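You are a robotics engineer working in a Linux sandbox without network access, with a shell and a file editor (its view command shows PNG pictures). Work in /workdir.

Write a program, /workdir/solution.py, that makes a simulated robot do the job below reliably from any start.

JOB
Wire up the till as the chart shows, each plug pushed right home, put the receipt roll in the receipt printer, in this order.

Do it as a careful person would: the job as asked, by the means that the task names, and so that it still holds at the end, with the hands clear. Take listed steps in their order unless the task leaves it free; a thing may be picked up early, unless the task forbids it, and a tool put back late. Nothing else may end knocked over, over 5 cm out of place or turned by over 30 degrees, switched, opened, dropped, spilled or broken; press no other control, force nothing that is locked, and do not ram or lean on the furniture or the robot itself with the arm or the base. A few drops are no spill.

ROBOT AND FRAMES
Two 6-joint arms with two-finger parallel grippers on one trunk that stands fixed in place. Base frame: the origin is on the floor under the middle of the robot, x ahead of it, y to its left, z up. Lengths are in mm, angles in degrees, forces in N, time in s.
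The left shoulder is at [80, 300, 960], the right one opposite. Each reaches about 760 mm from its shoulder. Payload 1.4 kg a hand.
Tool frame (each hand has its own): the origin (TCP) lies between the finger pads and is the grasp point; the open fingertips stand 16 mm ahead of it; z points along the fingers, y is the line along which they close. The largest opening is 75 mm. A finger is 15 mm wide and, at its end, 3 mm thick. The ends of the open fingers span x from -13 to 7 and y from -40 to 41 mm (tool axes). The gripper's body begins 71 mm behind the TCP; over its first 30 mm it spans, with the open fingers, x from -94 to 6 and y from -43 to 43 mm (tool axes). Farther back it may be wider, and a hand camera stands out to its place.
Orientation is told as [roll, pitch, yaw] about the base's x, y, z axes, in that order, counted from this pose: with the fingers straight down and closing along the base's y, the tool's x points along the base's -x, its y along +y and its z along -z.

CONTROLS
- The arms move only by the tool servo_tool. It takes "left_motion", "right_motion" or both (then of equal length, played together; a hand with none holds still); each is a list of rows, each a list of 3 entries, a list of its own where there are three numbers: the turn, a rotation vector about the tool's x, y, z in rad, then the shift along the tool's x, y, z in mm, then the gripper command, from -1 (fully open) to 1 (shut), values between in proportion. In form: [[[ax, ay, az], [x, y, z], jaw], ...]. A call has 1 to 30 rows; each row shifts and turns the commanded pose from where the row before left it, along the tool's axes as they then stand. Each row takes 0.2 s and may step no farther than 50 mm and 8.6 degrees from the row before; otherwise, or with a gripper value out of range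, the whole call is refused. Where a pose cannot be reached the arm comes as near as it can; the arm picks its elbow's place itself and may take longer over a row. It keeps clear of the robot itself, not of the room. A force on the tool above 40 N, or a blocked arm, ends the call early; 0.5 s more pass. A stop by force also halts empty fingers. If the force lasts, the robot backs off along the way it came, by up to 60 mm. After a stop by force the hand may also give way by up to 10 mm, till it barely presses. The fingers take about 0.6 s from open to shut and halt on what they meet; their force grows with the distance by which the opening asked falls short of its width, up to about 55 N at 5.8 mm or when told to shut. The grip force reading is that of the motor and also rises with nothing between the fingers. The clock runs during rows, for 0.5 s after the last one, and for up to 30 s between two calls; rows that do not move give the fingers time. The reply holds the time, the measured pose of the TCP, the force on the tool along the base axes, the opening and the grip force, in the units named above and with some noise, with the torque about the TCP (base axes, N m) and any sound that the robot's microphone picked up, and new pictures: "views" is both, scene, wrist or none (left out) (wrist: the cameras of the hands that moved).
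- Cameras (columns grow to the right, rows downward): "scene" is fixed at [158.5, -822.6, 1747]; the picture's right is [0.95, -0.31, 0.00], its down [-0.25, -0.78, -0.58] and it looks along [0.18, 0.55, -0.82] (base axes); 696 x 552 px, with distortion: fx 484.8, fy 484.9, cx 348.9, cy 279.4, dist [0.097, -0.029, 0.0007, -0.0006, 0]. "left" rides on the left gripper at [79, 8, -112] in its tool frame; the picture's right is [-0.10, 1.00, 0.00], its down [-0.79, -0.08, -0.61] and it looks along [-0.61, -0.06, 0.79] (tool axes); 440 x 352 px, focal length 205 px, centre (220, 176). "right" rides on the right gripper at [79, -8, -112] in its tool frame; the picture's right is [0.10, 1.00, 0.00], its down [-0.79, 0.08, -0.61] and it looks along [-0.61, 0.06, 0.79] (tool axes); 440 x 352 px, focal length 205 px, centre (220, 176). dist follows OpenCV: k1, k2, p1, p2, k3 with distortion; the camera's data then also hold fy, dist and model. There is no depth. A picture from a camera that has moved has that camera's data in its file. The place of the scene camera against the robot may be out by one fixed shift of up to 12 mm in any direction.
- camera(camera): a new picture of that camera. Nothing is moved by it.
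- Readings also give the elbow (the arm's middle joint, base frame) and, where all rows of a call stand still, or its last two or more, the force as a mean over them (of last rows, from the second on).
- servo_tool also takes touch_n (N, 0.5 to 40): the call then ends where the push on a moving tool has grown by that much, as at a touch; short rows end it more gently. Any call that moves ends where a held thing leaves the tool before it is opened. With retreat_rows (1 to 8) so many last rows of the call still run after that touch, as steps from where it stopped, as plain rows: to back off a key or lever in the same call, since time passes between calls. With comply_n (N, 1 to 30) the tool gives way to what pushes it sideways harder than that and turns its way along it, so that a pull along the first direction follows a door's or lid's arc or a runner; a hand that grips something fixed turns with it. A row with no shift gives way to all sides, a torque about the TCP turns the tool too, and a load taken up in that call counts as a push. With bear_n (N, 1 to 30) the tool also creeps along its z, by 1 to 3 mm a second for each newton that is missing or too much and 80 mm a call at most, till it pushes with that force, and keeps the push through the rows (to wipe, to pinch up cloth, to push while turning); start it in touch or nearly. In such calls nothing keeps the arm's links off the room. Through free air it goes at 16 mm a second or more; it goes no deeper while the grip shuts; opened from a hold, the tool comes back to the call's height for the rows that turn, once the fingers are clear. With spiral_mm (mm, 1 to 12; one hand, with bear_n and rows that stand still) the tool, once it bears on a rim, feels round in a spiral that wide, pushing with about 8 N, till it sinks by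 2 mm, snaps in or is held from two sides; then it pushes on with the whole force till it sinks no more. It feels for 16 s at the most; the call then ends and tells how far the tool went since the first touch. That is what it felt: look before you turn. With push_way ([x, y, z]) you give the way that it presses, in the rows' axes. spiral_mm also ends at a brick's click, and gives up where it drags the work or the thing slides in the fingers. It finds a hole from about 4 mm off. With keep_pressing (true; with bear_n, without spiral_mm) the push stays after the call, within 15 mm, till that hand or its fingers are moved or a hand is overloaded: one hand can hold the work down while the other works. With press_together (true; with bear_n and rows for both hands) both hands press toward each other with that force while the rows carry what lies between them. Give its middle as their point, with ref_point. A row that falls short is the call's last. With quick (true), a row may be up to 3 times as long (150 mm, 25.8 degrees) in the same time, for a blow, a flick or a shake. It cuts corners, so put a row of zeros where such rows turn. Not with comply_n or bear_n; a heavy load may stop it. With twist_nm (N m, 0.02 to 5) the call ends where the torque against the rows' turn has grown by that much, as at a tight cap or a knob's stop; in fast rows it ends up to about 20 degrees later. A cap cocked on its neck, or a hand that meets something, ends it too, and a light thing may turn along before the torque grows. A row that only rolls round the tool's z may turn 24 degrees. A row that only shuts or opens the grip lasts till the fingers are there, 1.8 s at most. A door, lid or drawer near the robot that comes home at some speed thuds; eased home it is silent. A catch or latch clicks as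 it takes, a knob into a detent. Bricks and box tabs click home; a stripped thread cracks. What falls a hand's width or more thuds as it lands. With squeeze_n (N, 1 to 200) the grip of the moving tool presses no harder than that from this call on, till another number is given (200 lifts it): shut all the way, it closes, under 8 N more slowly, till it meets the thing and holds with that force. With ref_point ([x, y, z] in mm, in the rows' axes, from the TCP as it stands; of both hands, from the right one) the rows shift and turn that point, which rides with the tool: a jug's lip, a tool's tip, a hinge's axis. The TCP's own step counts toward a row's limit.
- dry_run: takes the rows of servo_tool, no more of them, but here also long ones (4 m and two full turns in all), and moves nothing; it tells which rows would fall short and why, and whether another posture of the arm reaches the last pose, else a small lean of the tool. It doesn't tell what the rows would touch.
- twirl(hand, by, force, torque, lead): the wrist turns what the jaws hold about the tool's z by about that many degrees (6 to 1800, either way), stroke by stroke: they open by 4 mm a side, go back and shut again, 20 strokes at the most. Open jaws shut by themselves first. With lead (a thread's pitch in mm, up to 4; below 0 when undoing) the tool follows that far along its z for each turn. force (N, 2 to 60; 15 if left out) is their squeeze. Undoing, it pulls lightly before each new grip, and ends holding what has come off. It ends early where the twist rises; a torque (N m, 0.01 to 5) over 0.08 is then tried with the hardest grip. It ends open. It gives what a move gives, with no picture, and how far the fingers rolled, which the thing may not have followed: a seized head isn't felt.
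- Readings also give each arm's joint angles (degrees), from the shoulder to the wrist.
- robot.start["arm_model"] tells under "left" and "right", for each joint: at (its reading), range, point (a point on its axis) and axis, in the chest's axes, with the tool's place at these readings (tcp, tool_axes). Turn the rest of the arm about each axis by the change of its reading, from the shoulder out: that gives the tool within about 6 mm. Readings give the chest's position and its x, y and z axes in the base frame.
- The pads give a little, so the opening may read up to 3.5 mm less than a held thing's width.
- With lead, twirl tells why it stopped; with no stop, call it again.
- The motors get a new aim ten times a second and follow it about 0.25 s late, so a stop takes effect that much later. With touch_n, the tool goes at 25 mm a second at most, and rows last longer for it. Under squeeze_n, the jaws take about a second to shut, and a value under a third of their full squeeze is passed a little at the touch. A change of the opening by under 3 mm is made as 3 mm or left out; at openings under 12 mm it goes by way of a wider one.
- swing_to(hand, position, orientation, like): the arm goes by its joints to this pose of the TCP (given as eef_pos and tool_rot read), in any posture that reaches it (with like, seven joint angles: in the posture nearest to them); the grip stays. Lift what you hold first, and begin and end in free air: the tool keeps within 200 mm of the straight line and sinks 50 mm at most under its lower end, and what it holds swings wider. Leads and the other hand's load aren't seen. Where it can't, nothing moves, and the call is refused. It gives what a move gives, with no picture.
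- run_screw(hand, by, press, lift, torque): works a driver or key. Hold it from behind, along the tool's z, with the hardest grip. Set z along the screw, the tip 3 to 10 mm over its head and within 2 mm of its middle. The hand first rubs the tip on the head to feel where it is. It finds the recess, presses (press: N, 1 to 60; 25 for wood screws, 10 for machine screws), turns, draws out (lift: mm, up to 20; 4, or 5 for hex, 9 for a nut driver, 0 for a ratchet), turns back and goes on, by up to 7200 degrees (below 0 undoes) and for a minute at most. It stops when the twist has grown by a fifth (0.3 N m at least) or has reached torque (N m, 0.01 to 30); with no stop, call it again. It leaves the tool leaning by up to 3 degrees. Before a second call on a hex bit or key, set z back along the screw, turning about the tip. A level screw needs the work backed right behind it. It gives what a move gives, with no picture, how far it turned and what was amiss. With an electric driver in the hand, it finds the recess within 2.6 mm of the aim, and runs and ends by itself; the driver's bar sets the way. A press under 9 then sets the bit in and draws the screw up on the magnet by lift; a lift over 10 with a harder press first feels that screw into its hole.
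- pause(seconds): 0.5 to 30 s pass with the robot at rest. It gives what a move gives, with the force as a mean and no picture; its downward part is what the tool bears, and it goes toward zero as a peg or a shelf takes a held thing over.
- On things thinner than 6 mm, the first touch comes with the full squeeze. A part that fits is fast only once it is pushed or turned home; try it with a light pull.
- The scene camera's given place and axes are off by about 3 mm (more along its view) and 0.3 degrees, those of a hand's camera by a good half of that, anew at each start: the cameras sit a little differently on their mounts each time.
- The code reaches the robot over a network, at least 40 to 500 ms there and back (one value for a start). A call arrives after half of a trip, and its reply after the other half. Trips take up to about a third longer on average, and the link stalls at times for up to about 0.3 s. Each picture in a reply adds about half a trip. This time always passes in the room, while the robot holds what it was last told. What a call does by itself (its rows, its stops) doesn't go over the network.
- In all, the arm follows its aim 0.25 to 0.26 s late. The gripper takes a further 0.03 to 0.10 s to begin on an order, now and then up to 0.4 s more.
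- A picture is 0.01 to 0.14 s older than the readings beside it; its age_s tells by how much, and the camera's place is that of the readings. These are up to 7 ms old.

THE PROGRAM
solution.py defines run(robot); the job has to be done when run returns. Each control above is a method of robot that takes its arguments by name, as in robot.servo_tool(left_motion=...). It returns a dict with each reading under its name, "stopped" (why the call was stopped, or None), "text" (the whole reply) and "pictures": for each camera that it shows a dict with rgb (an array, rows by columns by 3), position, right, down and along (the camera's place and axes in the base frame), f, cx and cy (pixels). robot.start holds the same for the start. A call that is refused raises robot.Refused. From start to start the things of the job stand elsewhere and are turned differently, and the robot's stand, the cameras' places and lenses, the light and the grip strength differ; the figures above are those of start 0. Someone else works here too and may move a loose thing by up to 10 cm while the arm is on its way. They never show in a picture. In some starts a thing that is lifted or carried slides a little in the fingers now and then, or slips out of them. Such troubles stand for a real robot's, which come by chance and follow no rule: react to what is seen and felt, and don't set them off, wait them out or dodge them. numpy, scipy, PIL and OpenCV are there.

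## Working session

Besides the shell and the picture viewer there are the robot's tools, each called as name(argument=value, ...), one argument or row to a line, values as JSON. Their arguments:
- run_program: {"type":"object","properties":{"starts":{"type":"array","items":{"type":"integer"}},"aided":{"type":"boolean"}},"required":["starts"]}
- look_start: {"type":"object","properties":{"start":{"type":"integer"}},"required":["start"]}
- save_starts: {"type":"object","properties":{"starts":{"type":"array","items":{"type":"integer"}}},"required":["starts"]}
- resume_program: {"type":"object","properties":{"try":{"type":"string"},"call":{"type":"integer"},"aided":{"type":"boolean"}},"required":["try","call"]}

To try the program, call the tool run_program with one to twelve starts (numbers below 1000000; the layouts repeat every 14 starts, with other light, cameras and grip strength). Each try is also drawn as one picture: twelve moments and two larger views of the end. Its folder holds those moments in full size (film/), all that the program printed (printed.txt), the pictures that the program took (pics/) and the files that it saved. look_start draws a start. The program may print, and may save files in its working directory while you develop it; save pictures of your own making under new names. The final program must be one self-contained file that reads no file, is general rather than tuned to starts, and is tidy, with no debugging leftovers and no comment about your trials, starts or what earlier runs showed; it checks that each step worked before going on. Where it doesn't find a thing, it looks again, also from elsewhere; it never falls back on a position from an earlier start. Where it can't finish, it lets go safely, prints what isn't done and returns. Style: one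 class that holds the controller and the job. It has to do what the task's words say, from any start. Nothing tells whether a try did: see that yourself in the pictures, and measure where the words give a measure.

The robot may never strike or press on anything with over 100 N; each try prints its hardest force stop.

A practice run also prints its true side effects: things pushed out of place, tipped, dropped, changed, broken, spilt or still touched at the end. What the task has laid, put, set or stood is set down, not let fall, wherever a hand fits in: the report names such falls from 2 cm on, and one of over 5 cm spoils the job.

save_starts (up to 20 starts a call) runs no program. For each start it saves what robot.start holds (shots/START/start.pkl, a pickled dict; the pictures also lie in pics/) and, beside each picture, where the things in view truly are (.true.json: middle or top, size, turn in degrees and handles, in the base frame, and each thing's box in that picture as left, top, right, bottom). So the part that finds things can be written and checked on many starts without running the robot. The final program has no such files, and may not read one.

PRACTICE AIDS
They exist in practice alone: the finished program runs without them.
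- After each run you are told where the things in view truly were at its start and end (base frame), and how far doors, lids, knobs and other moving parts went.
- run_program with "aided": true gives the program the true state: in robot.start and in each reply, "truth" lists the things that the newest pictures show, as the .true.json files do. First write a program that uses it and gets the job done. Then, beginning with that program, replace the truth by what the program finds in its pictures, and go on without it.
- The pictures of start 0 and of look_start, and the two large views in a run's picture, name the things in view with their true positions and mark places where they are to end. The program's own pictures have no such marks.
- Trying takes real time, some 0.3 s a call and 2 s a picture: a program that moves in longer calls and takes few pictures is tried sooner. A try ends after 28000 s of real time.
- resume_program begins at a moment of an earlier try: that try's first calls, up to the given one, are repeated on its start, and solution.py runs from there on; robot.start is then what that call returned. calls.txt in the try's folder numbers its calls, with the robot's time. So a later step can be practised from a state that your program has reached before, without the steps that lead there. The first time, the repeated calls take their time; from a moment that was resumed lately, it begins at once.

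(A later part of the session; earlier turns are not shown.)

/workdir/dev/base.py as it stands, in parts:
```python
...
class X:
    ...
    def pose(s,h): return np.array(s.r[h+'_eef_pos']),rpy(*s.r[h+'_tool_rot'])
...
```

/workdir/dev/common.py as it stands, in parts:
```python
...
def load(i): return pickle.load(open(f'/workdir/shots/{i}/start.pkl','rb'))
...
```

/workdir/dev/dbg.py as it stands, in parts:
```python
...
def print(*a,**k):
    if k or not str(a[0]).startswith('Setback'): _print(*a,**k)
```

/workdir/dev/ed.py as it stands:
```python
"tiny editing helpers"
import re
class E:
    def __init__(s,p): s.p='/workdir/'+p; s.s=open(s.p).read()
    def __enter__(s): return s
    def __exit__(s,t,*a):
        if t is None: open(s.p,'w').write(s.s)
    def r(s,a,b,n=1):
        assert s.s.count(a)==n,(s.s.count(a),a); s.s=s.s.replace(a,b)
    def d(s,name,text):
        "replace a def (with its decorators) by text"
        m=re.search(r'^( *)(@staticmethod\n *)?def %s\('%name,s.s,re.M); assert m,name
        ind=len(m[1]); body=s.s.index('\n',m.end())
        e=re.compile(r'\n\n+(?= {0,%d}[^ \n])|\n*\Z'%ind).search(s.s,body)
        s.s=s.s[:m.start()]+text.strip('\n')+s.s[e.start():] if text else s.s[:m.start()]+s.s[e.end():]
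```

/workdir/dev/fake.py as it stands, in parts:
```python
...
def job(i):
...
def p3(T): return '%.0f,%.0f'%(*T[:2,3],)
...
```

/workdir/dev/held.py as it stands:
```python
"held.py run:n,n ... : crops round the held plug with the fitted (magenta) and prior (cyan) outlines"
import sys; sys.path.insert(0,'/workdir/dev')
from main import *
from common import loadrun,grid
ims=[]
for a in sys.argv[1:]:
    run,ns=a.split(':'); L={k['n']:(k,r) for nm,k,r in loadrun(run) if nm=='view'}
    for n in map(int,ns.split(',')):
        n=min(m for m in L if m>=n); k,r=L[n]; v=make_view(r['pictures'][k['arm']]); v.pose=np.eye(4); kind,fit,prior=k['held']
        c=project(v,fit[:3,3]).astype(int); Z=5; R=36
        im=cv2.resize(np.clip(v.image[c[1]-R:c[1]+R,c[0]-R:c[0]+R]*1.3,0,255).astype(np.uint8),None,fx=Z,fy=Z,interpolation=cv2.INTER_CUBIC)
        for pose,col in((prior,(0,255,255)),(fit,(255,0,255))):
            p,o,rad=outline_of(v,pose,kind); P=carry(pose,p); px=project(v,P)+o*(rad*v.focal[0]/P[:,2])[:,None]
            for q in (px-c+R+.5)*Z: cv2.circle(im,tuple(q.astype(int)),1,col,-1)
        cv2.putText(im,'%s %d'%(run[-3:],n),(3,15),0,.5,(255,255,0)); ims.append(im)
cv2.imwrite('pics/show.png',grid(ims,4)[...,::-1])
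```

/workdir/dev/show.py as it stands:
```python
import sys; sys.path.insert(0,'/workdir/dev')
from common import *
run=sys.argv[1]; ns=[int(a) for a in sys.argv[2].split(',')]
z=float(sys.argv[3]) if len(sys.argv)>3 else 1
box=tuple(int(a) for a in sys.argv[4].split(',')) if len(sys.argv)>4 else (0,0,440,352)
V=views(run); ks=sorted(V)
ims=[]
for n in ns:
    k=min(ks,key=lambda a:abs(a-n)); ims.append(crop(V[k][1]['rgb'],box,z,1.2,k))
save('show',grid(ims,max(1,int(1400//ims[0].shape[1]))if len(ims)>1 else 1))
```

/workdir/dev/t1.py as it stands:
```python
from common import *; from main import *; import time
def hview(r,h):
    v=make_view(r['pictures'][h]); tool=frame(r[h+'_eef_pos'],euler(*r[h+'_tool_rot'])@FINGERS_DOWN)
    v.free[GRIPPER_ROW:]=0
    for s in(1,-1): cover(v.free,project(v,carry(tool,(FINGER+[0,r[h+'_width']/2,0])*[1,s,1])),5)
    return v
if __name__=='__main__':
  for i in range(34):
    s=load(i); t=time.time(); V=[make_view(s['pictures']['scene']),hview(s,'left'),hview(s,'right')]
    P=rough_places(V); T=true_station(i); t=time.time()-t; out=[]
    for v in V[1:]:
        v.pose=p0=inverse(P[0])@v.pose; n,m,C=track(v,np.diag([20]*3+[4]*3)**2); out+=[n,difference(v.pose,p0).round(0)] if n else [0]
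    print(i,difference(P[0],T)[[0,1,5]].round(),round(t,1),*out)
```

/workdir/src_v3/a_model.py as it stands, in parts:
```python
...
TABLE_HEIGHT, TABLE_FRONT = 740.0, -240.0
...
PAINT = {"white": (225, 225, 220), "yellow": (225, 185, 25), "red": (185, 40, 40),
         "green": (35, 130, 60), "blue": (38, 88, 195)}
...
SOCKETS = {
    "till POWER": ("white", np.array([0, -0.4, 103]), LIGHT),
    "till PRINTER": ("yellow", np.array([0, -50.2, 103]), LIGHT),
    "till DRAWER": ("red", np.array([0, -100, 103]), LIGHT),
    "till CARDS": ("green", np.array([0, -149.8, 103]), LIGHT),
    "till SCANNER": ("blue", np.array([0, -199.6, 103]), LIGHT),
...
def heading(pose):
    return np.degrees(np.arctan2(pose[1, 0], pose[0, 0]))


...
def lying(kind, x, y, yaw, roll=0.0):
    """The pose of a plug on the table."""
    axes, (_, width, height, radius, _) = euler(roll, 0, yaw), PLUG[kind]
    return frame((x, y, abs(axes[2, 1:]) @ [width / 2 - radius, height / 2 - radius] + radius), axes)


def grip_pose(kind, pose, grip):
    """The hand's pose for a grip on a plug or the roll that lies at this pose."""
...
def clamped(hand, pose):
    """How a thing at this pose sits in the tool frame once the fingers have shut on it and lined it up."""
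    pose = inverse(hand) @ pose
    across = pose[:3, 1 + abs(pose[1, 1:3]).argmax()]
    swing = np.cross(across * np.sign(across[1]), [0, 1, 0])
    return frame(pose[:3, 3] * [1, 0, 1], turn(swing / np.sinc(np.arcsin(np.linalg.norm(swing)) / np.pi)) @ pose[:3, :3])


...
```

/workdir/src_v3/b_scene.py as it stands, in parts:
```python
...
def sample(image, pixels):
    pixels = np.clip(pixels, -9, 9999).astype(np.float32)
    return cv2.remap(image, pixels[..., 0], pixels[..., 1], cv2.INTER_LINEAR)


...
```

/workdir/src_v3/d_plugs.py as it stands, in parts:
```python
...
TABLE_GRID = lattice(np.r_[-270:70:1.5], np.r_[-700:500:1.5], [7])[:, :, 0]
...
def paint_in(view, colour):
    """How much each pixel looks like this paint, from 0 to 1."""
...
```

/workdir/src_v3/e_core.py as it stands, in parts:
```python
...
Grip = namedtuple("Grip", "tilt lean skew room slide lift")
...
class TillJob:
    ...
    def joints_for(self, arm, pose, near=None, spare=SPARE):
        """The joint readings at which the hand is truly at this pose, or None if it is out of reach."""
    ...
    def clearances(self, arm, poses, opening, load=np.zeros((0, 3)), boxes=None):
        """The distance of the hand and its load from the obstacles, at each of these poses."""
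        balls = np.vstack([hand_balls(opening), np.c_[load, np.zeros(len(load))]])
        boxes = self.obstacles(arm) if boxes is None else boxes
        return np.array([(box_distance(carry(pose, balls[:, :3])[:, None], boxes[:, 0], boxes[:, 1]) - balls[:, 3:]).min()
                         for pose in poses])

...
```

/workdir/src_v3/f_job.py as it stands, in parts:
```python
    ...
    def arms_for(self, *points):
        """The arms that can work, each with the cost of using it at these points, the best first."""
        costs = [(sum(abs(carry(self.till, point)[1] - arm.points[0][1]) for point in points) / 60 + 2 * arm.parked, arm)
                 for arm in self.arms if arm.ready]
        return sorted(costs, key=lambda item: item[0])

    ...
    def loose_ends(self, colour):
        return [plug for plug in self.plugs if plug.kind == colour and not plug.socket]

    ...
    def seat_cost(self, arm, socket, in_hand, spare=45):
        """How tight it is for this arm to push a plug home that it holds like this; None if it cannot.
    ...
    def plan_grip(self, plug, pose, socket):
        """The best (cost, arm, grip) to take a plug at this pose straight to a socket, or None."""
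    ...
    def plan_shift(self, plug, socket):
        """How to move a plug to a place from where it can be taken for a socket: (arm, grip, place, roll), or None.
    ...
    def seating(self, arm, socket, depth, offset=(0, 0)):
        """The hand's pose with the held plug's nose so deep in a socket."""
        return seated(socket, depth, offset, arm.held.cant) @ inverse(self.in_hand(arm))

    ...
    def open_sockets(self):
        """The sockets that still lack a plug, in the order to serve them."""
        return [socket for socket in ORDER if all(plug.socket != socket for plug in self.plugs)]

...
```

```bash
cd /workdir; sed -n '/^  52 WORK/,/^ 131 SETB/p' runs/023_start162/dbg.txt | grep -v table | cut -c1-150 | head -50; python dev/show.py 023_start162 54,57,68,71,95,98
```

```text
  52 WORK till PRINTER : l yellow (-210 380 7 / 101) (t20 l0 k0 r22 s0 u7.7)
  54   look l marks 0 [-206.8 353.6 91.6 0.3 -20.0 100.9] corr [-0.1 -0.0 0.0]
  57   look l marks 0 [-210.2 379.4 43.3 0.0 -20.0 101.3] corr [-0.1 -0.0 -0.1]
  59 SETBACK till PRINTER : the fingers missed a yellow plug [21.2, 3.2]
  63   look l marks 1 [-228.6 382.5 164.7 -0.1 0.1 0.2] corr [0.4 0.5 0.2]
  63 SHIFT (-111 406 7 / 100) 0
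  63 WORK till PRINTER : l yellow (-211 376 6 / 100) (t20 l0 k0 r22 s0 u7.7)
  65   look l marks 0 [-207.1 351.9 92.4 0.2 -19.9 100.0] corr [0.0 0.0 0.0]
  68   look l marks 0 [-212.8 377.7 44.9 0.2 -19.9 101.6] corr [-0.1 -0.0 0.0]
  72 SETBACK till PRINTER : the fingers missed a yellow plug [28.3, 3.2]
  76   look l marks 0 [-229.9 377.8 164.0 -0.0 0.5 -0.2] corr [0.1 0.1 -0.0]
  76 SHIFT (-167 399 7 / 100) 0
  76 WORK till PRINTER : l yellow (-217 369 7 / 100) (t20 l0 k-20 r22 s0 u7.7)
  78   look l marks 0 [-223.1 343.0 93.9 0.1 -19.9 79.9] corr [-0.0 -0.0 -0.1]
  81   look l marks 0 [-220.2 370.6 43.0 0.3 -19.9 80.6] corr [-0.1 -0.0 -0.0]
  85 SETBACK till PRINTER : the fingers missed a yellow plug [25.6, 3.2]
  89   look l marks 0 [-235.1 372.3 159.9 -0.1 0.7 0.3] corr [0.1 0.0 -0.0]
  89 WORK till PRINTER : l yellow (-212 370 7 / 95) (t43 l0 k0 r12 s-3 u0)
  91   look l marks 0 [-211.0 343.8 79.0 0.9 -42.8 94.8] corr [-0.0 -0.0 -0.1]
  95   look l marks 0 [-213.1 365.8 34.7 -0.3 -43.0 97.9] corr [-0.1 -0.0 0.0]
  99 SETBACK till PRINTER : the fingers missed a yellow plug [18.6, 3.2]
 103   look l marks 0 [-235.5 366.8 164.4 -0.3 0.9 0.1] corr [0.1 0.0 -0.0]
 103 WORK till PRINTER : l yellow (-218 370 7 / 102) (t43 l0 k-12 r12 s1 u0)
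 105   look l marks 0 [-225.3 342.1 82.6 1.0 -42.6 89.6] corr [-0.0 0.0 -0.1]
 109   look l marks 0 [-221.2 365.0 36.2 -0.7 -43.0 92.0] corr [-0.1 -0.0 -0.0]
 114   picked w 14.70 prior [-5.0 0.0 -18.0 0.0 0.1 0.0]
 116   look l marks 7 [-78.2 -51.5 100.8 1.2 -46.5 -1.2] corr [2.5 3.1 -0.2] held 0.94 [-4.7 0.2 -18.7 0.0 2.9 0.1]
 119   look l marks 6 [-45.2 -57.2 120.8 0.3 -49.9 -1.3] corr [-1.9 -2.5 0.3] held 0.83 [-4.3 0.1 -19.2 -0.0 2.8 -0.0]
 119 SETBACK till PRINTER : a yellow plug sits askew in the fingers [14.7, 3.2]
 123 WORK till PRINTER : l yellow (-16 130 40 / 0) (t43 l0 k-12 r22 s-3 u0)
 125   look l marks 7 [-69.6 134.8 116.0 -0.3 -43.0 -11.6] corr [-0.4 0.7 0.1]
 129   look l marks 6 [-25.3 128.2 71.0 0.1 -43.1 -13.2] corr [-0.2 -0.4 0.1]
 131 SETBACK till PRINTER : the fingers missed a yellow plug [18.6, 3.2]
```

View /workdir/pics/show.png

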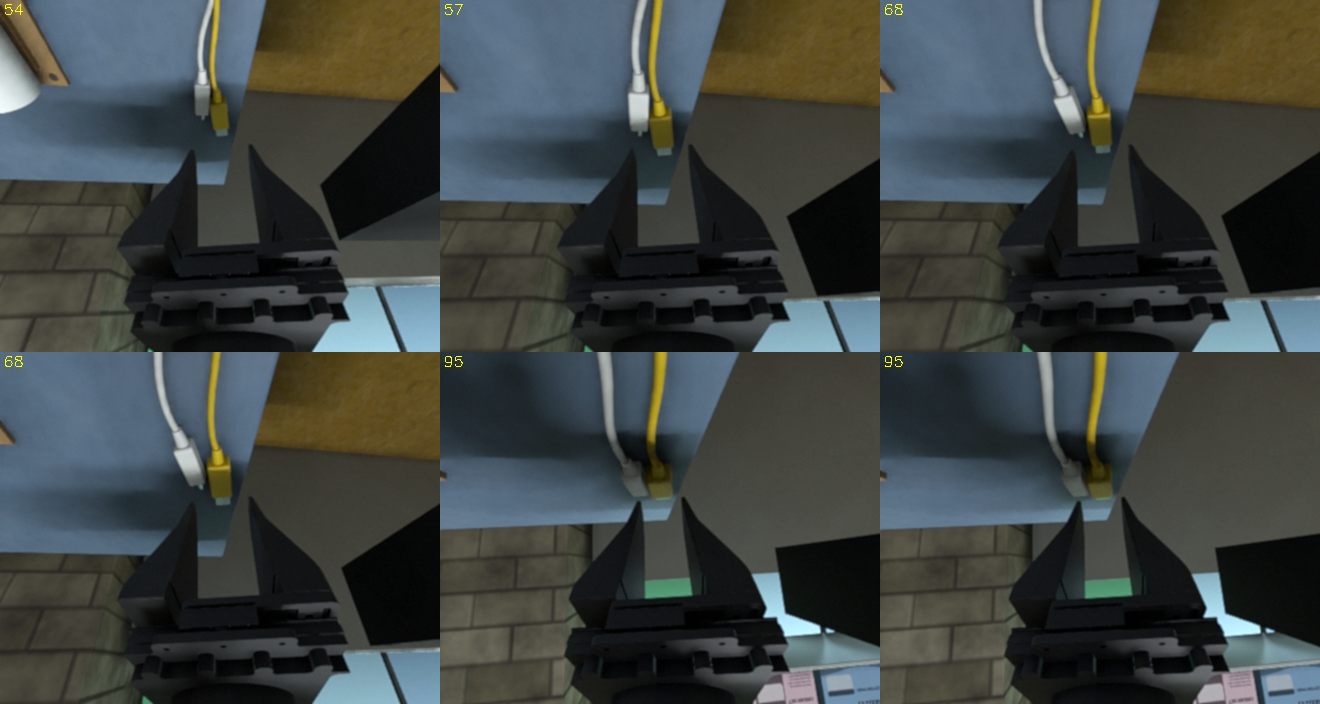

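```bash
cd /workdir/dev; cat litter.py | head -20; OMP_NUM_THREADS=1 python - <<'E'
from t3 import *
import pickle
j=TillJob.__new__(TillJob); vars(j).update(pickle.load(open('../runs/023_start162/state_119.pkl','rb')))
arm=j.arms[0]; so='till PRINTER'
for arm.held.cant in (0,2,-2,4,-4):
    home=j.seating(arm,so,None); q=j.joints_for(arm,home,arm.joints); q1=j.joints_for(arm,home,arm.joints,1)
    print(arm.held.cant,q is not None,q1,j.clearances(arm,[home],arm.width))
print(arm.limits)
E
```

```text
import sys,pickle; sys.path.insert(0,'/workdir/dev')
from main import *
import __main__; 
ims=[]
for a in sys.argv[1:]:
    s=pickle.load(open('runs/%s/state_%s.pkl'%tuple(a.split(':')),'rb'))
    im=np.zeros(TABLE_GRID.shape[:2]+(3,))
    for c,p in s['litter'].items(): im=np.maximum(im,p[...,None]*np.array(PAINT[c]))
    ims.append(im[::-1,::-1])
cv2.imwrite('pics/show.png',cv2.resize(np.vstack(ims)[...,::-1].astype(np.uint8),None,fx=1.5,fy=1.5))
0 True [ 48.9   40.87  85.14  13.64 127.1   37.27] [0.16]
2 True [ 48.39  41.58  82.54  17.2  125.59  37.84] [-0.25]
-2 True [ 49.4   40.27  87.62  10.04 128.59  36.62] [0.46]
4 True [ 47.88  42.41  79.82  20.72 124.07  38.34] [-1.38]
-4 True [ 49.92  39.8   89.98   6.38 130.07  35.87] [0.75]
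[[-148.  -88.   10.  -88.    2. -118.]
 [ 173.  118.  175.   88.  178.  118.]]
```

```bash
cd /workdir; grep -n -B6 -A6 -E "blocked|force on the tool|above 40" runs/023_start165/dbg.txt | grep -v table | cut -c1-170 | head -40; echo; grep -B4 -A3 -E "blocked|force on the tool|above 40|40 N" runs/023_start159/dbg.txt | grep -v table | cut -c1-170 | head -20;  sed -n '/^ 158 WORK/,/^ 170 /p' runs/023_start164/dbg.txt | cut -c1-200 | head
```

```text
116- 196   aligned [8.4 0.1 1.6]
117- 197   press 8 [14.0 0.5 -0.1]
118- 198   press 15 [15.3 0.1 -0.0]
119- 199   press 21 [16.2 -0.0 -0.3]
120- 200   press 25 [17.8 -0.1 -0.8]
121- 201   press 28 [17.8 0.1 -0.7]
122: 202 !! ['stopped in row 9 (right hand): the arm was blocked (hand on something outside); the commanded pose is now the measured one']
123- 202   press 29 [18.9 -0.3 1.4]
124: 203 !! ['stopped in row 10 (right hand): the arm was blocked (hand on something outside); the commanded pose is now the measured one']
125- 203   press 30 [18.3 0.2 0.9]
126: 204 !! ['stopped in row 11 (right hand): the arm was blocked (hand on something outside); the commanded pose is now the measured one']
127- 204   press 31 [19.1 -0.8 1.1]
128- 204 MISSED till DRAWER
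129- 205   press -2 [16.2 1.0 0.4]
130- 206   press -5 [15.2 2.6 0.5]
131- 207   press -9 [14.8 2.8 0.6]
132- 208   press -14 [14.0 2.6 0.5]
--
137- 221   aligned [8.5 -0.8 -0.1]
138- 222   press 8 [13.9 -0.5 -0.3]
139- 223   press 15 [15.9 -0.4 -0.6]
140- 224   press 21 [17.6 -0.2 -0.5]
141- 225   press 25 [17.7 -0.3 -0.5]
142- 226   press 28 [17.8 -0.3 -0.7]
143: 227 !! ['stopped in row 9 (right hand): the arm was blocked (hand on something outside); the commanded pose is now the measured one']
144- 227   press 29 [19.3 -0.7 1.6]
145: 228 !! ['stopped in row 10 (right hand): the arm was blocked (hand on something outside); the commanded pose is now the measured one']
146- 228   press 30 [18.7 -0.4 1.1]
147- 229   press 31 [17.8 -0.8 -0.6]
148- 229 MISSED till DRAWER
149- 230   press -2 [15.9 1.3 0.3]
150- 231   press -5 [15.1 2.3 0.4]
151- 232   press -9 [14.8 2.3 0.4]
--
165- 257 WORK till DRAWER : r red (-152 -389 7 / -66) (t43 l0 k0 r22 s-3 u0)
166- 259   look r marks 2 [-163.4 -365.4 84.2 -0.4 -42.7 -65.9] corr [-0.3 -0.7 0.2]
167- 259 SETBACK till DRAWER : a red plug lies tipped [25.7, 38.2]
168- 259 WORK till DRAWER : r red (-152 -391 10 / -66)R31 (t43 l22 k0 r12 s-3 u0)
169- 261   look r marks 2 [-159.6 -366.4 89.7 27.7 -39.5 -84.0] corr [-0.0 0.5 0.0]
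170- 264   look r marks 2 [-157.2 -385.4 42.3 27.9 -39.2 -84.0] corr [0.0 -0.4 -0.2]

 102   look r marks 1 [-31.1 234.7 41.4 0.2 -43.1 0.2] corr [-0.1 0.1 0.1] held 0.82 [3.4 0.4 -9.7 -0.1 -3.8 -0.3]
 106   aligned [5.3 -1.1 -0.1]
 107   press 8 [7.9 -0.8 0.1]
 108   press 15 [10.1 -1.0 0.1]
 109 !! ['heard: snap', 'stopped in row 7 (right hand): the force on the tool passed its limit at 40 N (the readings are from after the stop); the commanded pose is now t
 109   press 21 [13.5 -0.8 1.1]
 110   press 15 [14.1 -2.0 0.3]
 113   look r marks 1 [-29.0 223.5 80.9 -2.8 -42.5 1.3] corr [0.1 -1.5 -1.8]
 158 WORK till DRAWER : r red (-195 -404 7 / -87) (t43 l0 k0 r22 s1 u0)
 160   look r marks 1 [-199.6 -381.3 83.5 -0.7 -42.3 -86.8] corr [-1.8 -0.2 -0.5]
 163   look r marks 1 [-194.6 -401.2 37.2 0.0 -42.9 -87.1] corr [0.4 1.2 -0.0]
 165 SETBACK till DRAWER : the fingers missed a red plug [25.9, 17.6]
 169   look r marks 0 [-211.6 -404.7 165.4 0.1 -0.1 0.0] corr [0.1 -0.1 -0.0]
 169   table r(-199 -403 7 / -92)1.0 g(-204 -512 5 / -94)1.0 b(-59 -89 4 / 78)1.0 g(-177 -159 5 / 83)0.9 b(-135 -431 6 / -101)0.9 roll (-44 326 30 / -2)
 169 WORK till DRAWER : r red (-199 -403 7 / -92) (t43 l0 k0 r12 s-3 u0)
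 171   look r marks 0 [-200.3 -377.5 84.6 -0.3 -42.4 -91.5] corr [-0.0 0.0 -0.1]
 174   look r marks 0 [-198.0 -397.0 35.9 0.3 -42.8 -92.5] corr [-0.2 0.0 -0.1]
 177   picked w 15.40 prior [6.9 -0.0 -9.4 0.0 -3.5 -0.0]
```

```bash
cd /workdir; sed -n '/^ 17[0-9] WORK/,/^ 197 /p' runs/023_start165/dbg.txt | grep -v table| cut -c1-200 | head -20; sed -n '/^ 27[0-9]/p;/^ 28[0-9]/p' runs/023_start165/dbg.txt | grep -v table | cut -c1-200 | head -14;  python dev/held.py 023_start165:186,189,192,217 2>&1 | tail -3
```

```text
 176 WORK till DRAWER : r red (-177 -419 7 / -91) (t43 l0 k0 r12 s-3 u0)
 178   look r marks 1 [-177.9 -390.6 84.1 -0.1 -42.6 -90.9] corr [0.9 -0.1 0.2]
 181   look r marks 1 [-173.9 -412.7 35.0 0.0 -43.0 -90.7] corr [0.3 0.2 0.2]
 186   picked w 15.20 prior [5.9 0.0 -10.7 -0.0 -3.1 0.0]
 188   look r marks 6 [-70.4 -101.3 94.3 -0.5 -43.8 -0.5] corr [0.6 -1.8 -0.4] held 0.79 [5.0 1.6 -10.9 0.0 -5.7 -0.5]
 190   look r marks 7 [-46.0 -98.0 112.9 -0.4 -41.4 0.9] corr [-1.3 2.3 0.2] held 0.81 [5.1 1.5 -11.0 -0.0 -5.5 -0.5]
 192   look r marks 7 [-36.3 -101.0 114.2 -0.1 -41.7 0.5] corr [-0.1 -0.1 -0.4] held 0.88 [5.0 1.5 -10.9 -0.0 -5.7 -0.5]
 196   aligned [8.4 0.1 1.6]
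 197   press 8 [14.0 0.5 -0.1]
 270   look r marks 6 [-73.3 -103.0 94.7 -0.1 -43.4 -0.3] corr [0.7 -1.0 0.1] held 0.96 [5.8 0.5 -11.8 -0.1 -3.0 -0.2]
 273   look r marks 7 [-46.9 -98.4 112.0 -0.1 -43.7 0.5] corr [-1.2 1.7 -0.0] held 0.98 [5.8 0.5 -11.8 -0.1 -3.2 -0.2]
 275   look r marks 7 [-37.4 -101.2 115.9 0.1 -43.8 0.1] corr [0.2 -0.1 -0.2] held 0.98 [5.8 0.4 -11.8 -0.1 -3.5 -0.2]
 276   aligned [3.5 -0.9 0.6]
 277   press 8 [5.5 -0.7 0.5]
 278   press 15 [9.4 -0.7 0.4]
 279 !! ['heard: snap']
 279   press 21 [14.2 -0.6 0.5]
 282   look r marks 7 [-34.8 -105.0 167.3 0.1 -43.0 -0.0] corr [0.3 -2.0 -1.3]
 282   out till DRAWER -0.33 1.00
 282 HOME till DRAWER
 284   look r marks 1 [-214.6 -467.6 163.5 0.5 -0.2 0.1] corr [1.5 0.4 1.0]
 284 WORK card reader : r green (-201 -472 5 / -91) (t43 l0 k0 r22 s-3 u0)
 286   look r marks 0 [-203.4 -444.3 82.7 -0.5 -42.0 -91.0] corr [-0.1 0.1 -0.1]
    n=min(m for m in L if m>=n); k,r=L[n]; v=make_view(r['pictures'][k['arm']]); v.pose=np.eye(4); kind,fit,prior=k['held']
                                                                                                   ^^^^^^^^^^^^^^
TypeError: cannot unpack non-iterable NoneType object
```

View /workdir/pics/show.png

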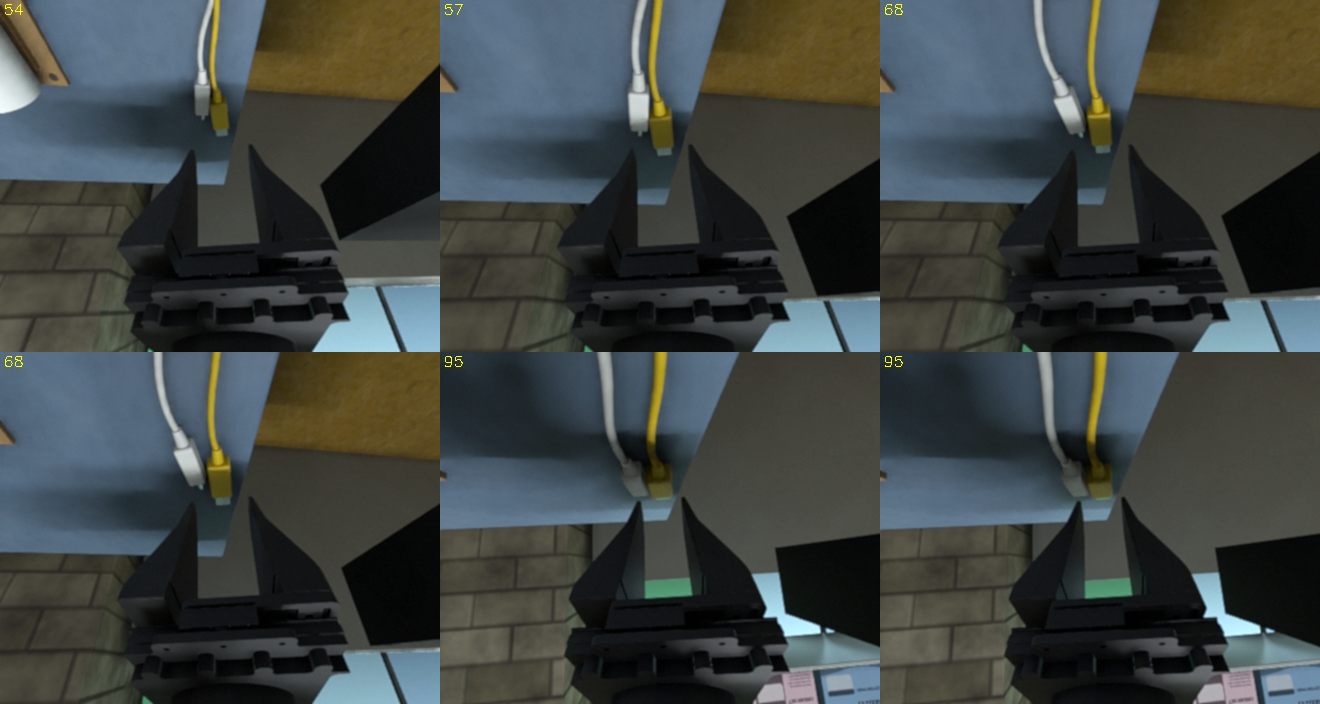

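```bash
cd /workdir; python dev/held.py 023_start165:188,190,192,273 2>&1 | tail -3
```

```text
(no output)
```

View /workdir/pics/show.png

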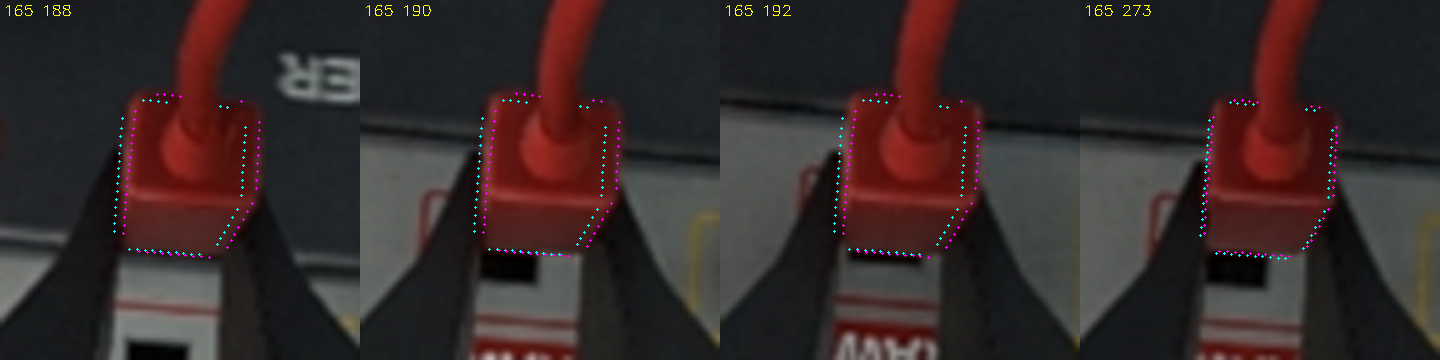

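```bash
cd /workdir; cat src/d_plugs.py
```

```text
# ---------------------------------------------------------------- plugs and the roll in pictures

# How each paint differs from the table in log(red / green) and log(blue / green).
HUE = {"white": (0.145, -0.16), "yellow": (0.43, -2.0), "red": (1.7, -0.22),
       "green": (-0.95, -0.95), "blue": (-0.55, 0.55)}
# Weights of red, green and blue that make a plug stand out from the table, the fingers and the devices.
TINT = {"yellow": (0.3, 0.7, -1), "red": (1, -0.9, -0.1), "green": (-0.6, 1, -0.5), "blue": (-1, -0.6, 1)}
TINT_AT_SOCKETS = {**TINT, "blue": (-1, 0, 1)}  # blind to the edges between light and dark devices
TABLE_GRID = lattice(np.r_[-270:70:1.5], np.r_[-700:500:1.5], [7])[:, :, 0]

# A thing's pose, the share of its outline that the picture bears out, and the pose's covariance.
Fit = namedtuple("Fit", "pose share covariance")


def parts_of(kind):
    """The corners of a thing's body and, for a plug, those of its nose."""
    if kind == "roll":
        return [shape_of(kind)[0]]
    length, width, height, _, nose = PLUG[kind]
    corners = lattice(*[[-0.5, 0.5]] * 3).reshape(-1, 3)
    return [corners * [length, width, height], corners * [nose, *HOLE[kind]] + [(length + nose) / 2, 0, 0]]


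def grid_cells(points):
    """The points as pixels of a map over TABLE_GRID."""
    return (points[..., 1::-1] - TABLE_GRID[0, 0, 1::-1]) / 1.5


def in_sight(view, points):
    shown = (sample(view.free, project(view, points)) > 0.99) & (carry(inverse(view.pose), points)[..., 2] > 60)
    boxes = [(np.subtract(low, 3), np.add(high, 3)) for low, high, _ in DEVICES.values()]
    shown[shown] = ~hidden(points[shown], view.pose[:3, 3], boxes)
    return shown


def hues(view):
    log = np.log(blurred(view.image, 0.7) + 4)
    return log[..., ::2] - log[..., 1:2]


def table_hue(view):
    """The table's hue in this view, or None if it shows too little of it from above."""
    points = TABLE_GRID[40:160:5, 70:-40:5]
    way = view.pose[:3, 3] - points
    seen = sample(hues(view), project(view, points))[in_sight(view, points) & (way[..., 2] > np.hypot(*way.T[:2]).T)]
    return np.median(seen, 0) if len(seen) > 500 else None


def paint_in(view, colour):
    """How much each pixel looks like this paint, from 0 to 1."""
    hue, way = hues(view) - view.table, np.array(HUE[colour])
    if colour == "white":
        level = cv2.medianBlur(view.image[..., 0].astype(np.uint8), 101) + 4.0
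        paint = (np.clip(2.2 - 12 * np.linalg.norm(hue - way, axis=2), 0, 1)
                 * np.clip(3 * blurred(view.image[..., 0], 0.7) / level - 2.6, 0, 1))
    else:
        along, across = hue @ way / (way @ way), hue @ [way[1], -way[0]] / (way @ way)
        paint = np.clip(4 * along - 1, 0, 1) * np.clip(4 - 7 * abs(across) / np.maximum(along, 0.1), 0, 1)
    return (paint * view.free).astype(np.float32)


def plug_blobs(paint, colour):
    """Rough poses of the plugs in a map of one paint over TABLE_GRID."""
    _, width, height, _, _ = PLUG[colour]
    thick = blurred(paint, 2.7)
    peaks = (thick == cv2.dilate(thick, np.ones((15, 15)))) & (thick > 0.55)
    parts = [(lattice(np.r_[-12:13:4], [-4, 0, 4], [0]), 1.0), (lattice([-19, -22, -25], [0], [0]), 0.4),
             (lattice(np.r_[-24:25:8], [-width / 2 - 7, width / 2 + 7], [0]), -1.0),
             (lattice([-23, 23], [-6, 6], [0]), -0.4), (lattice([23, 29, 33], [0], [0]), -0.3)]
    points = np.vstack([part.reshape(-1, 3) for part, _ in parts])
    weights = np.concatenate([np.full(part[..., 0].size, weight / part[..., 0].size) for part, weight in parts])
    yaws = np.r_[0:360:10]
    turned = np.array([points @ euler(yaw=yaw).T for yaw in yaws])
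    found = []
    for peak in TABLE_GRID[peaks][np.argsort(-thick[peaks])[:10]]:
        centres = (peak + lattice(np.r_[-8:9:2], np.r_[-8:9:2], [0])).reshape(-1, 3)
        cells = grid_cells(centres[:, None, None] + turned).reshape(-1, len(points), 2)
        scores = (sample(paint, cells) @ weights).reshape(len(centres), -1)
        i, j = np.unravel_index(scores.argmax(), scores.shape)
        if scores[i, j] > 0.6 and all(np.linalg.norm(centres[i] - pose[:3, 3]) > 12 for pose in found):
            found.append(frame((*centres[i, :2], height / 2), euler(yaw=yaws[j])))
    return found


def shape_of(thing):
    """The corners of a plug's or the roll's core, the radius that rounds them, and the balls of a plug's sleeve."""
    if thing == "roll":
        rim = np.array([euler(pitch=angle)[0] * (ROLL_RADIUS - 0.5) for angle in range(0, 360, 15)])
        return np.vstack([rim + [0, side * (ROLL_WIDTH / 2 - 0.5), 0] for side in (1, -1)]), 0.5, np.zeros((0, 4))
    length, width, height, radius, _ = PLUG[thing]
    corners = lattice(*[[-1, 1]] * 3).reshape(-1, 3) * (np.array([length, width, height]) / 2 - radius)
    return corners, radius, np.linspace((-length / 2, 0, 0, 4), (-length / 2 - SLEEVE, 0, 0, 3), 9)


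def outline_of(view, pose, thing):
    """Points of a thing's core, the picture's directions from them to its outline, and how far out that lies."""
    corners, radius, sleeve = shape_of(thing)
    pixels = project(view, carry(pose, corners)).astype(np.float32)
    hull = cv2.convexHull(pixels, returnPoints=False).ravel()
    scale = view.focal[0] / max(carry(inverse(view.pose), pose[:3, 3])[2], 30)
    balls, outline = project(view, carry(pose, sleeve[:, :3])), []

    def square_to(way):
        return np.array([way[1], -way[0]]) / max(np.linalg.norm(way), 1e-6)

    for a, b in zip(hull, np.roll(hull, -1)):
        out = square_to(pixels[b] - pixels[a])
        out *= np.sign(out @ (pixels[a] - pixels.mean(0)))
        count = int(np.linalg.norm(pixels[b] - pixels[a]) / 1.5)
        for share in (np.arange(count) + 0.5) / max(count, 1):
            edge = pixels[a] + share * (pixels[b] - pixels[a]) + out * radius * scale
            if (np.linalg.norm(edge - balls, axis=1) > sleeve[:, 3] * scale + 1.5).all():
                outline.append([*(corners[a] + share * (corners[b] - corners[a])), *out, radius])
    for (*point, girth), pixel in zip(sleeve[1:-1], balls[1:-1]):
        for out in np.outer((1, -1), square_to(balls[-1] - balls[0])):
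            if cv2.pointPolygonTest(pixels[hull], tuple(pixel + out * girth * scale), True) < -2 - radius * scale:
                outline.append([*point, *out, girth])
    points, outs, radii = np.split(np.reshape(outline, (-1, 6)), [3, 5], axis=1)
    return points, outs, radii[:, 0]


def signal_of(view, thing, tints):
    """A grey picture in which this thing is bright, and what lies around it is near or under zero."""
    if thing == "roll":
        palest = view.image.min(2)
        return blurred(palest - 0.7 * np.median(palest[:GRIPPER_ROW]), 0.8)
    red, blue = np.exp(view.table)
    return blurred(view.image @ tints.get(thing, (0.3, 0.7, -(0.3 * red + 0.7) / blue)), 0.6)


def fit_outline(view, guess, thing, covariance, reaches, tints=TINT):
    """Lay a thing's outline on the picture, from a guess with this covariance in the thing's own axes."""
    signal = signal_of(view, thing, tints)
    step, trust = np.zeros(6), np.linalg.inv(covariance)

    def posed(change):
        return guess @ nudged(np.eye(4), change)

    def outline(change):
        placed = carry(posed(change), points)
        depth = np.maximum(carry(inverse(view.pose), placed)[:, 2], 30)
        return project(view, placed) + outs * (radii * view.focal[0] / depth)[:, None]

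    for reach in reaches:
        points, outs, radii = outline_of(view, posed(step), thing)
        if len(points) < 12:
            return Fit(guess, 0.0, covariance)
        lines = outline(step)[:, None] + np.arange(-reach - 2.5, reach + 2.51, 0.5)[:, None] * outs[:, None]
        profile, each = sample(signal, lines), np.arange(len(points))
        fall = profile[:, 2:-6] - profile[:, 6:-2]
        edginess = fall * np.clip(1 - np.maximum(profile[:, 8:], 0) / np.maximum(profile[:, :-8], 1), 0, 1)
        at = edginess[:, 1:-1].argmax(1) + 1
        for _ in range(2):
            at = np.clip(at + np.argmax([fall[each, at + k] for k in (-1, 0, 1)], 0) - 1, 1, fall.shape[1] - 2)
        a, b, c = (fall[each, at + k] for k in (-1, 0, 1))
        exact = np.clip(0.5 * (a - c) / np.minimum(a - 2 * b + c, -1e-6), -1, 1)
        edges = lines[each, at + 4] + outs * 0.5 * exact[:, None]
        found = ((sample(view.free, lines).min(1) > 0.5)
                 & (edginess[each, at] > max(3, 0.25 * np.percentile(edginess.max(1), 70))))
        for _ in range(4):
            miss = ((edges - outline(step)) * outs).sum(1)
            slope = np.transpose([((edges - outline(step + e / 100)) * outs).sum(1) - miss for e in np.eye(6)]) * 100
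            weighted = slope.T * found / (1 + (miss / (0.3 * reach)) ** 2) / 0.8 ** 2
            covariance = np.linalg.inv(weighted @ slope + trust)
            step = step - covariance @ (weighted @ miss + trust @ step)
    return Fit(posed(step), np.mean(found & (abs(miss) < 0.67 * reaches[-1])), covariance)


def best_fit(fits):
    return max(fits, key=lambda fit: fit.share)


def fit_lying(view, guess, colour, turns, shifts=((0, 0),), flat_within=22):
    """Fit a plug that lies on the table near a guess, starting from these further rolls and these shifts of it.

    Its lead may hold it tipped or with its tail up; if it is nearly level, it is taken to lie flat."""
    fits = []
    for turning, shift in product(turns, shifts):
        start = lying(colour, *guess[:2, 3] + euler(yaw=heading(guess))[:2, :2] @ shift, heading(guess), roll_of(guess) + turning)
        if guess[2, 3] > 25:
            start[2, 3] = guess[2, 3]
        level = np.kron(np.eye(2), euler(roll_of(guess) + turning))
        fit = fit_outline(view, start, colour, level.T @ spread(5, 5, 2.5, 12, 6, 8) @ level, (7, 4, 2.5, 1.5))
        fits.append((fit.share - 0.13 * bool(turning), fit))
    pose, share, covariance = max(fits, key=lambda item: item[0])[1]
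    roll, pitch, yaw = Rotation.from_matrix(pose[:3, :3]).as_euler("xyz", degrees=True)
    symmetry = 90 if PLUG[colour][1] == PLUG[colour][2] else 180
    roll = (roll + symmetry / 2) % symmetry - symmetry / 2
    return Fit(frame(pose[:3, 3], euler(roll * (abs(roll) > flat_within), pitch * (abs(pitch) > 5), yaw)), share, covariance)


def spot_roll(view):
    """The fit of the roll on the table or on its cradle, or None."""
    points = TABLE_GRID[::2, ::2] + [0, 0, 20]
    paint = blurred(sample(paint_in(view, "white"), project(view, points)) * in_sight(view, points), 4)
    if paint.max() < 0.6:
        return None
    place = points.reshape(-1, 3)[paint.argmax()]
    fit = best_fit(fit_outline(view, frame(place, euler(yaw=yaw)), "roll", spread(12, 12, 2.5, 0.5, 0.5, 15), (12, 7, 4, 2.5))
                   for yaw in range(-90, 90, 30))
    return fit if fit.share > 0.45 else None


def read_table(view, covered):
    """What a view shows of the table, leaving out the bodies whose corners are given.

    Gives where it is in sight, the map of each paint, and the plugs as (colour, fit)."""
    mask = np.ones_like(view.free)
    for corners in covered:
        if carry(inverse(view.pose), corners)[:, 2].min() > 30:
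            cover(mask, project(view, corners), 4)
    pixels = project(view, TABLE_GRID)
    shown = in_sight(view, TABLE_GRID) & (sample(mask, pixels) > 0.99)
    paints = {colour: sample(paint_in(view, colour), pixels) * shown for colour in PAINT}
    coloured = np.max([paints[colour] for colour in TINT], 0)
    paints["white"] *= cv2.dilate(coloured, np.ones((3, 3))) < 0.3  # the blurred rim of a colour can look white
    plugs = [(colour, fit_lying(view, guess, colour, (0, 90))) for colour in PAINT for guess in plug_blobs(paints[colour], colour)]
    return shown, paints, [(colour, fit) for colour, fit in plugs if fit.share > 0.5]
```

```bash
cd /workdir; python - <<'E'
import sys; sys.path.insert(0,'dev')
from ed import E
with E('src/d_plugs.py') as e:
    e.r('''    paints = {colour: sample(paint_in(view, colour), pixels) * shown for colour in PAINT}
''','''    on_table = shown & (TABLE_GRID[..., 0] > TABLE_FRONT + 6)
    paints = {colour: sample(paint_in(view, colour), pixels) * on_table for colour in PAINT}
''')
with E('src/e_core.py') as e:
    e.r('''        self.litter = {colour: np.zeros(TABLE_GRID.shape[:2], np.float32) for colour in PAINT}
''','''        self.litter = {colour: np.zeros(TABLE_GRID.shape[:2], np.float32) for colour in PAINT}
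        self.litter["edge"] = (TABLE_GRID[..., 0] < TABLE_FRONT + 2).astype(np.float32)  # a finger would catch on it
''')
with E('src/f_job.py') as e:
    e.r("((paint > 0.5) & (TABLE_GRID[..., 0] > TABLE_FRONT + 10))[shown]","paint[shown] > 0.5")
    e.r('''        leans = roll + np.array([0, 9, -9] + [-np.copysign(16, roll)] * int(abs(roll) > 20))
''','''        give = pose[2, 3] < 25  # a loose plug lines itself up between the fingers
        leans = roll + give * np.array([0, 9, -9] + [-np.copysign(16, roll)] * int(abs(roll) > 20))
''')
    e.r("product(leans, (0, 12, -12), (22, 12))]","product(leans, give * np.array([0, 12, -12]), (22, 12))]")
    e.r("(-135, -155, -110, -175), (0, 50, 100))","(-135, -150, -110, -166), (0, 50, 100))")
    e.r("abs(x + 135) / 8 + slack / 2 + 150","abs(x + 135) / 8 + slack / 4 + 150")
    e.r("+ 15 * (side * (SOCKETS","+ 60 * (side * (SOCKETS")
E
./build.sh none.py; cd dev;  export OMP_NUM_THREADS=1; (python fake.py 0 1 2 3 4 5 6 > /tmp/f0.txt &  python fake.py 7 8 10 11 12 13 > /tmp/f1.txt; wait); cat /tmp/f0.txt /tmp/f1.txt | sed -E 's/\[[^]]*\] //g' | cut -c1-220
```

```text
0 31 l(t35 l18 s0 ) SHIFT l >-166,314 r(t48.5 s-7 ) | l(t35 s-10 ) >-166,1 l(t48.5 k12 ) | r(t48.5 s-10 ) >-166,74 r(k-12 ) | r >-135,-54 r | r(t0 l18 r12 s0 ) SHIFT r(t48.5 k12 ) >-135,-164 r |
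1 26 l >-135,-21 l(t48.5 s-10 ) | l >-166,1 l(k12 ) | r(t48.5 k12 s-10 ) >-166,74 r(k-12 ) | r >-135,-54 r | r(t20 l10 s0 ) SHIFT r(k12 s-10 ) >-135,-164 r |
2 17 l(k-12 s1 ) >-135,-121 l | l >-166,1 l(k12 ) | r(t20 l-18 s0 ) SHIFT r(t48.5 k-12 s-10 ) >-166,74 r(k-12 ) | r >-135,-54 r | r(t48.5 k12 ) >-135,-164 r |
3 15 l(k-12 ) >-135,-121 l | l(k-12 ) >-166,1 l(k12 ) | r(t35 l-18 s0 ) SHIFT r(t48.5 k-12 s-10 ) >-166,74 r(k-12 ) | r >-135,-54 r | r(t48.5 k12 ) >-135,-164 r |
4 25 l(t35 s-7 ) >-135,-21 l(t48.5 ) | l >-166,1 l(k12 ) | r(t35 l-18 s0 ) SHIFT r(t48.5 s-10 ) >-166,74 r | r >-135,-54 r | r(t48.5 ) >-135,-164 r |
5 27 l >-135,-21 l(t48.5 s-10 ) | r(k-12 ) >-166,1 l(k12 ) | r(t48.5 k12 s-10 ) >-166,74 r(k-12 ) | r >-135,-54 r | r(t48.5 k12 ) >-135,-164 r |
6 31 l(t35 l10 s0 ) SHIFT l(k12 ) >-135,-71 l | l(t20 k180 r12 s0 ) SHIFT l(t35 k-12 r12 ) >-166,1 l(k12 ) | r(t48.5 k-12 s-10 ) >-166,74 r(k-12 ) | r >-135,-54 r | r(t48.5 ) >-135,-164 r |
7 26 l(k-12 ) >-135,-21 l(t48.5 s-10 ) | l >-166,1 l(k12 ) | r(t20 l-10 s0 ) SHIFT r(t48.5 k-12 s-10 ) >-166,74 r(k-12 ) | r >-135,-54 r | r(t48.5 k12 ) >-135,-164 r |
8 15 l >-135,-121 l | l >-166,1 l(k12 ) | r(t20 l18 s0 ) SHIFT r(t48.5 k12 s-10 ) >-166,74 r(k-12 ) | r >-135,-54 r | r(t48.5 ) >-135,-164 r |
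10 18 l(k-12 ) >-150,-62 l(t48.5 ) | l(k-12 ) >-166,1 l(k12 ) | r(t48.5 k-12 s-10 ) >-166,74 r(k-12 ) | r >-135,-54 r | r(t48.5 ) >-135,-164 r |
11 19 l >-135,-121 l | l(k-12 ) >-166,1 l(k12 ) | r(t48.5 k12 s-10 ) >-166,74 r(k-12 ) | r >-135,-54 r | r(t20 l10 s0 ) SHIFT r(t48.5 ) >-135,-164 r |
12 19 l(t35 k-12 s-7 ) >-135,-121 l | l(k-12 ) >-166,1 l(k12 ) | r(t48.5 s-10 ) >-166,74 r(k-12 ) | r >-135,-54 r | r(t0 s0 ) SHIFT r(t48.5 k12 ) >-135,-164 r |
13 24 l(t35 l26 r12 s0 ) SHIFT l >-135,-71 l | l >-166,1 l(k12 ) | r(t48.5 k-12 s-10 ) >-166,74 r | r >-135,-54 r | r(t48.5 ) >-135,-164 r |
```

```bash
cd /workdir; python - <<'E'
import sys; sys.path.insert(0,'dev')
from ed import E
with E('src/f_job.py') as e:
    e.r("+ 60 * (side * (SOCKETS[second][1][1] - goal) < 0))","+ 60 * (side > 0))")
    e.r('''        for arm_cost, arm in self.arms_for(pose[:3, 3], SOCKETS[socket][1]):
''','''        to_serve = [SOCKETS[name][1] for name in self.open_sockets() if SOCKETS[name][0] == plug.kind]
        for arm_cost, arm in self.arms_for(pose[:3, 3], *to_serve):
''')
    e.r('''        """Lift a loose lead clear of the others and lay it so that its far end is easy to take next."""''',
        '''        """Lift a loose lead clear of the others and lay it so that its far end is easy to take next.

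        The best side for that is the right, where no leads hang yet."""''')
E
./build.sh none.py; cd dev;  export OMP_NUM_THREADS=1; (python fake.py 0 1 2 3 4 5 6 > /tmp/f0.txt &  python fake.py 7 8 10 11 12 13 > /tmp/f1.txt; wait); cat /tmp/f0.txt /tmp/f1.txt | sed -E 's/\[[^]]*\] //g' | cut -c1-220
```

```text
0 34 l(t35 l18 s0 ) SHIFT l >-166,314 r(t48.5 s-7 ) | l(t35 s-10 ) >-166,1 l(t48.5 k12 ) | r(t48.5 s-10 ) >-135,-411 r | r >-135,-556 r | r(t0 l18 r12 s0 ) SHIFT r(t48.5 k12 ) >-135,-666 r |
1 28 l >-135,-21 l(t48.5 s-10 ) | l >-166,1 l(k12 ) | r(t48.5 k12 s-10 ) >-135,-411 r | r >-135,-556 r | r(t20 l10 s0 ) SHIFT r(k12 s-10 ) >-135,-666 r |
2 14 l(k-12 s1 ) >-135,-121 l | l >-166,1 l(k12 ) | r(t20 l-18 s0 ) SHIFT r(t48.5 k-12 s-10 ) >-135,-411 r | r >-135,-556 r | r(t48.5 k12 ) >-135,-666 r |
3 12 l(k-12 ) >-135,-121 l | l(k-12 ) >-166,1 l(k12 ) | r(t35 l-18 s0 ) SHIFT r(t48.5 k-12 s-10 ) >-135,-411 r | r >-135,-556 r | r(t48.5 k12 ) >-135,-666 r |
4 25 l(t35 s-7 ) >-135,-21 l(t48.5 ) | l >-166,1 l(k12 ) | r(t35 l-18 s0 ) SHIFT r(t48.5 s-10 ) >-135,-411 r | r >-135,-556 r | r(t48.5 ) >-135,-666 r |
5 26 l >-135,-21 l(t48.5 s-10 ) | r(k-12 ) >-166,1 l(k12 ) | r(t48.5 k12 s-10 ) >-135,-411 r | r >-135,-556 r | r(t48.5 k12 ) >-135,-666 r |
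6 23 l(t20 k180 r12 s0 ) SHIFT r >-135,-121 l | l(t20 k180 r12 s0 ) SHIFT l(t35 k-12 r12 ) >-166,1 l(k12 ) | r(t48.5 k-12 s-10 ) >-135,-411 r | r >-135,-556 r | r(t48.5 ) >-135,-666 r |
7 15 r >-135,-121 r(t35 k12 ) | l >-166,1 l(k12 ) | r(t20 l-10 s0 ) SHIFT r(t48.5 k-12 s-10 ) >-135,-411 r | r >-135,-556 r | r(t48.5 k12 ) >-135,-666 r |
8 12 l >-135,-121 l | l >-166,1 l(k12 ) | r(t20 l18 s0 ) SHIFT r(t48.5 k12 s-10 ) >-135,-411 r | r >-135,-556 r | r(t48.5 ) >-135,-666 r |
10 20 l(k-12 ) >-150,-62 l(t48.5 ) | l(k-12 ) >-166,1 l(k12 ) | r(t48.5 k-12 s-10 ) >-135,-411 r | r >-135,-556 r(k12 ) | r(t48.5 ) >-135,-666 r |
11 13 l >-135,-121 l | l(k-12 ) >-166,1 l(k12 ) | r(t48.5 k12 s-10 ) >-135,-411 r | r >-135,-556 r | r(t20 l10 s0 ) SHIFT r(t48.5 ) >-135,-666 r |
12 13 l(t35 k-12 s-7 ) >-135,-121 l | l(k-12 ) >-166,1 l(k12 ) | r(t48.5 s-10 ) >-135,-411 r | r >-135,-556 r | r(t0 s0 ) SHIFT r(t48.5 k12 ) >-135,-666 r |
13 24 l(t35 l26 r12 s0 ) SHIFT l >-135,-71 l | l >-166,1 l(k12 ) | r(t48.5 k-12 s-10 ) >-135,-411 r | r >-135,-556 r | r(t48.5 ) >-135,-666 r |
```

```bash
cd /workdir/dev; OMP_NUM_THREADS=1 python - <<'E'
from fake import *
j=job(0); so='receipt printer'
for p in j.loose_ends('yellow'):
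    pl=j.plan_grip(p,p.pose,so); print(p3(p.pose),pl and (pl[0],pl[1].name,pl[2]))
    s=j.plan_shift(p,so); print('  shift',s and (s[0].name,s[1],p3(s[2]),heading(s[2])))
    if s: pl=j.plan_grip(p,s[2],so); print(pl[0],pl[1].name,pl[2])
for a in j.arms:
    for hold in (Grip(43,0,0,0,-3,0),Grip(48.5,0,0,0,-10,0),Grip(35,0,0,0,-7,0)):
        P=lying('yellow',-150,0,0); print(a.name,hold[0],j.seat_cost(a,so,clamped(grip_pose('yellow',P,hold),P)))
E
```

```text
-34,-2 (np.float64(35.108333333333334), 'left', Grip(tilt=43, lean=np.float64(9.0), skew=np.int64(12), room=22, slide=-3, lift=0))
  shift ('left', Grip(tilt=35, lean=18, skew=0, room=22, slide=0, lift=0), '-70,-2', np.float64(-88.0))
20.708333333333332 left Grip(tilt=43, lean=np.float64(0.0), skew=np.int64(0), room=22, slide=-3, lift=0)
-104,337 None
  shift ('left', Grip(tilt=35, lean=0, skew=200, room=22, slide=0, lift=0), '-104,307', np.float64(111.00000000000001))
26.191666666666666 right Grip(tilt=48.5, lean=np.float64(0.0), skew=np.int64(-12), room=12, slide=-3, lift=0)
left 43 0.0
left 48.5 0.0
left 35 0.0
right 43 0.0
right 48.5 0.0
right 35 1.7805098190611612
```

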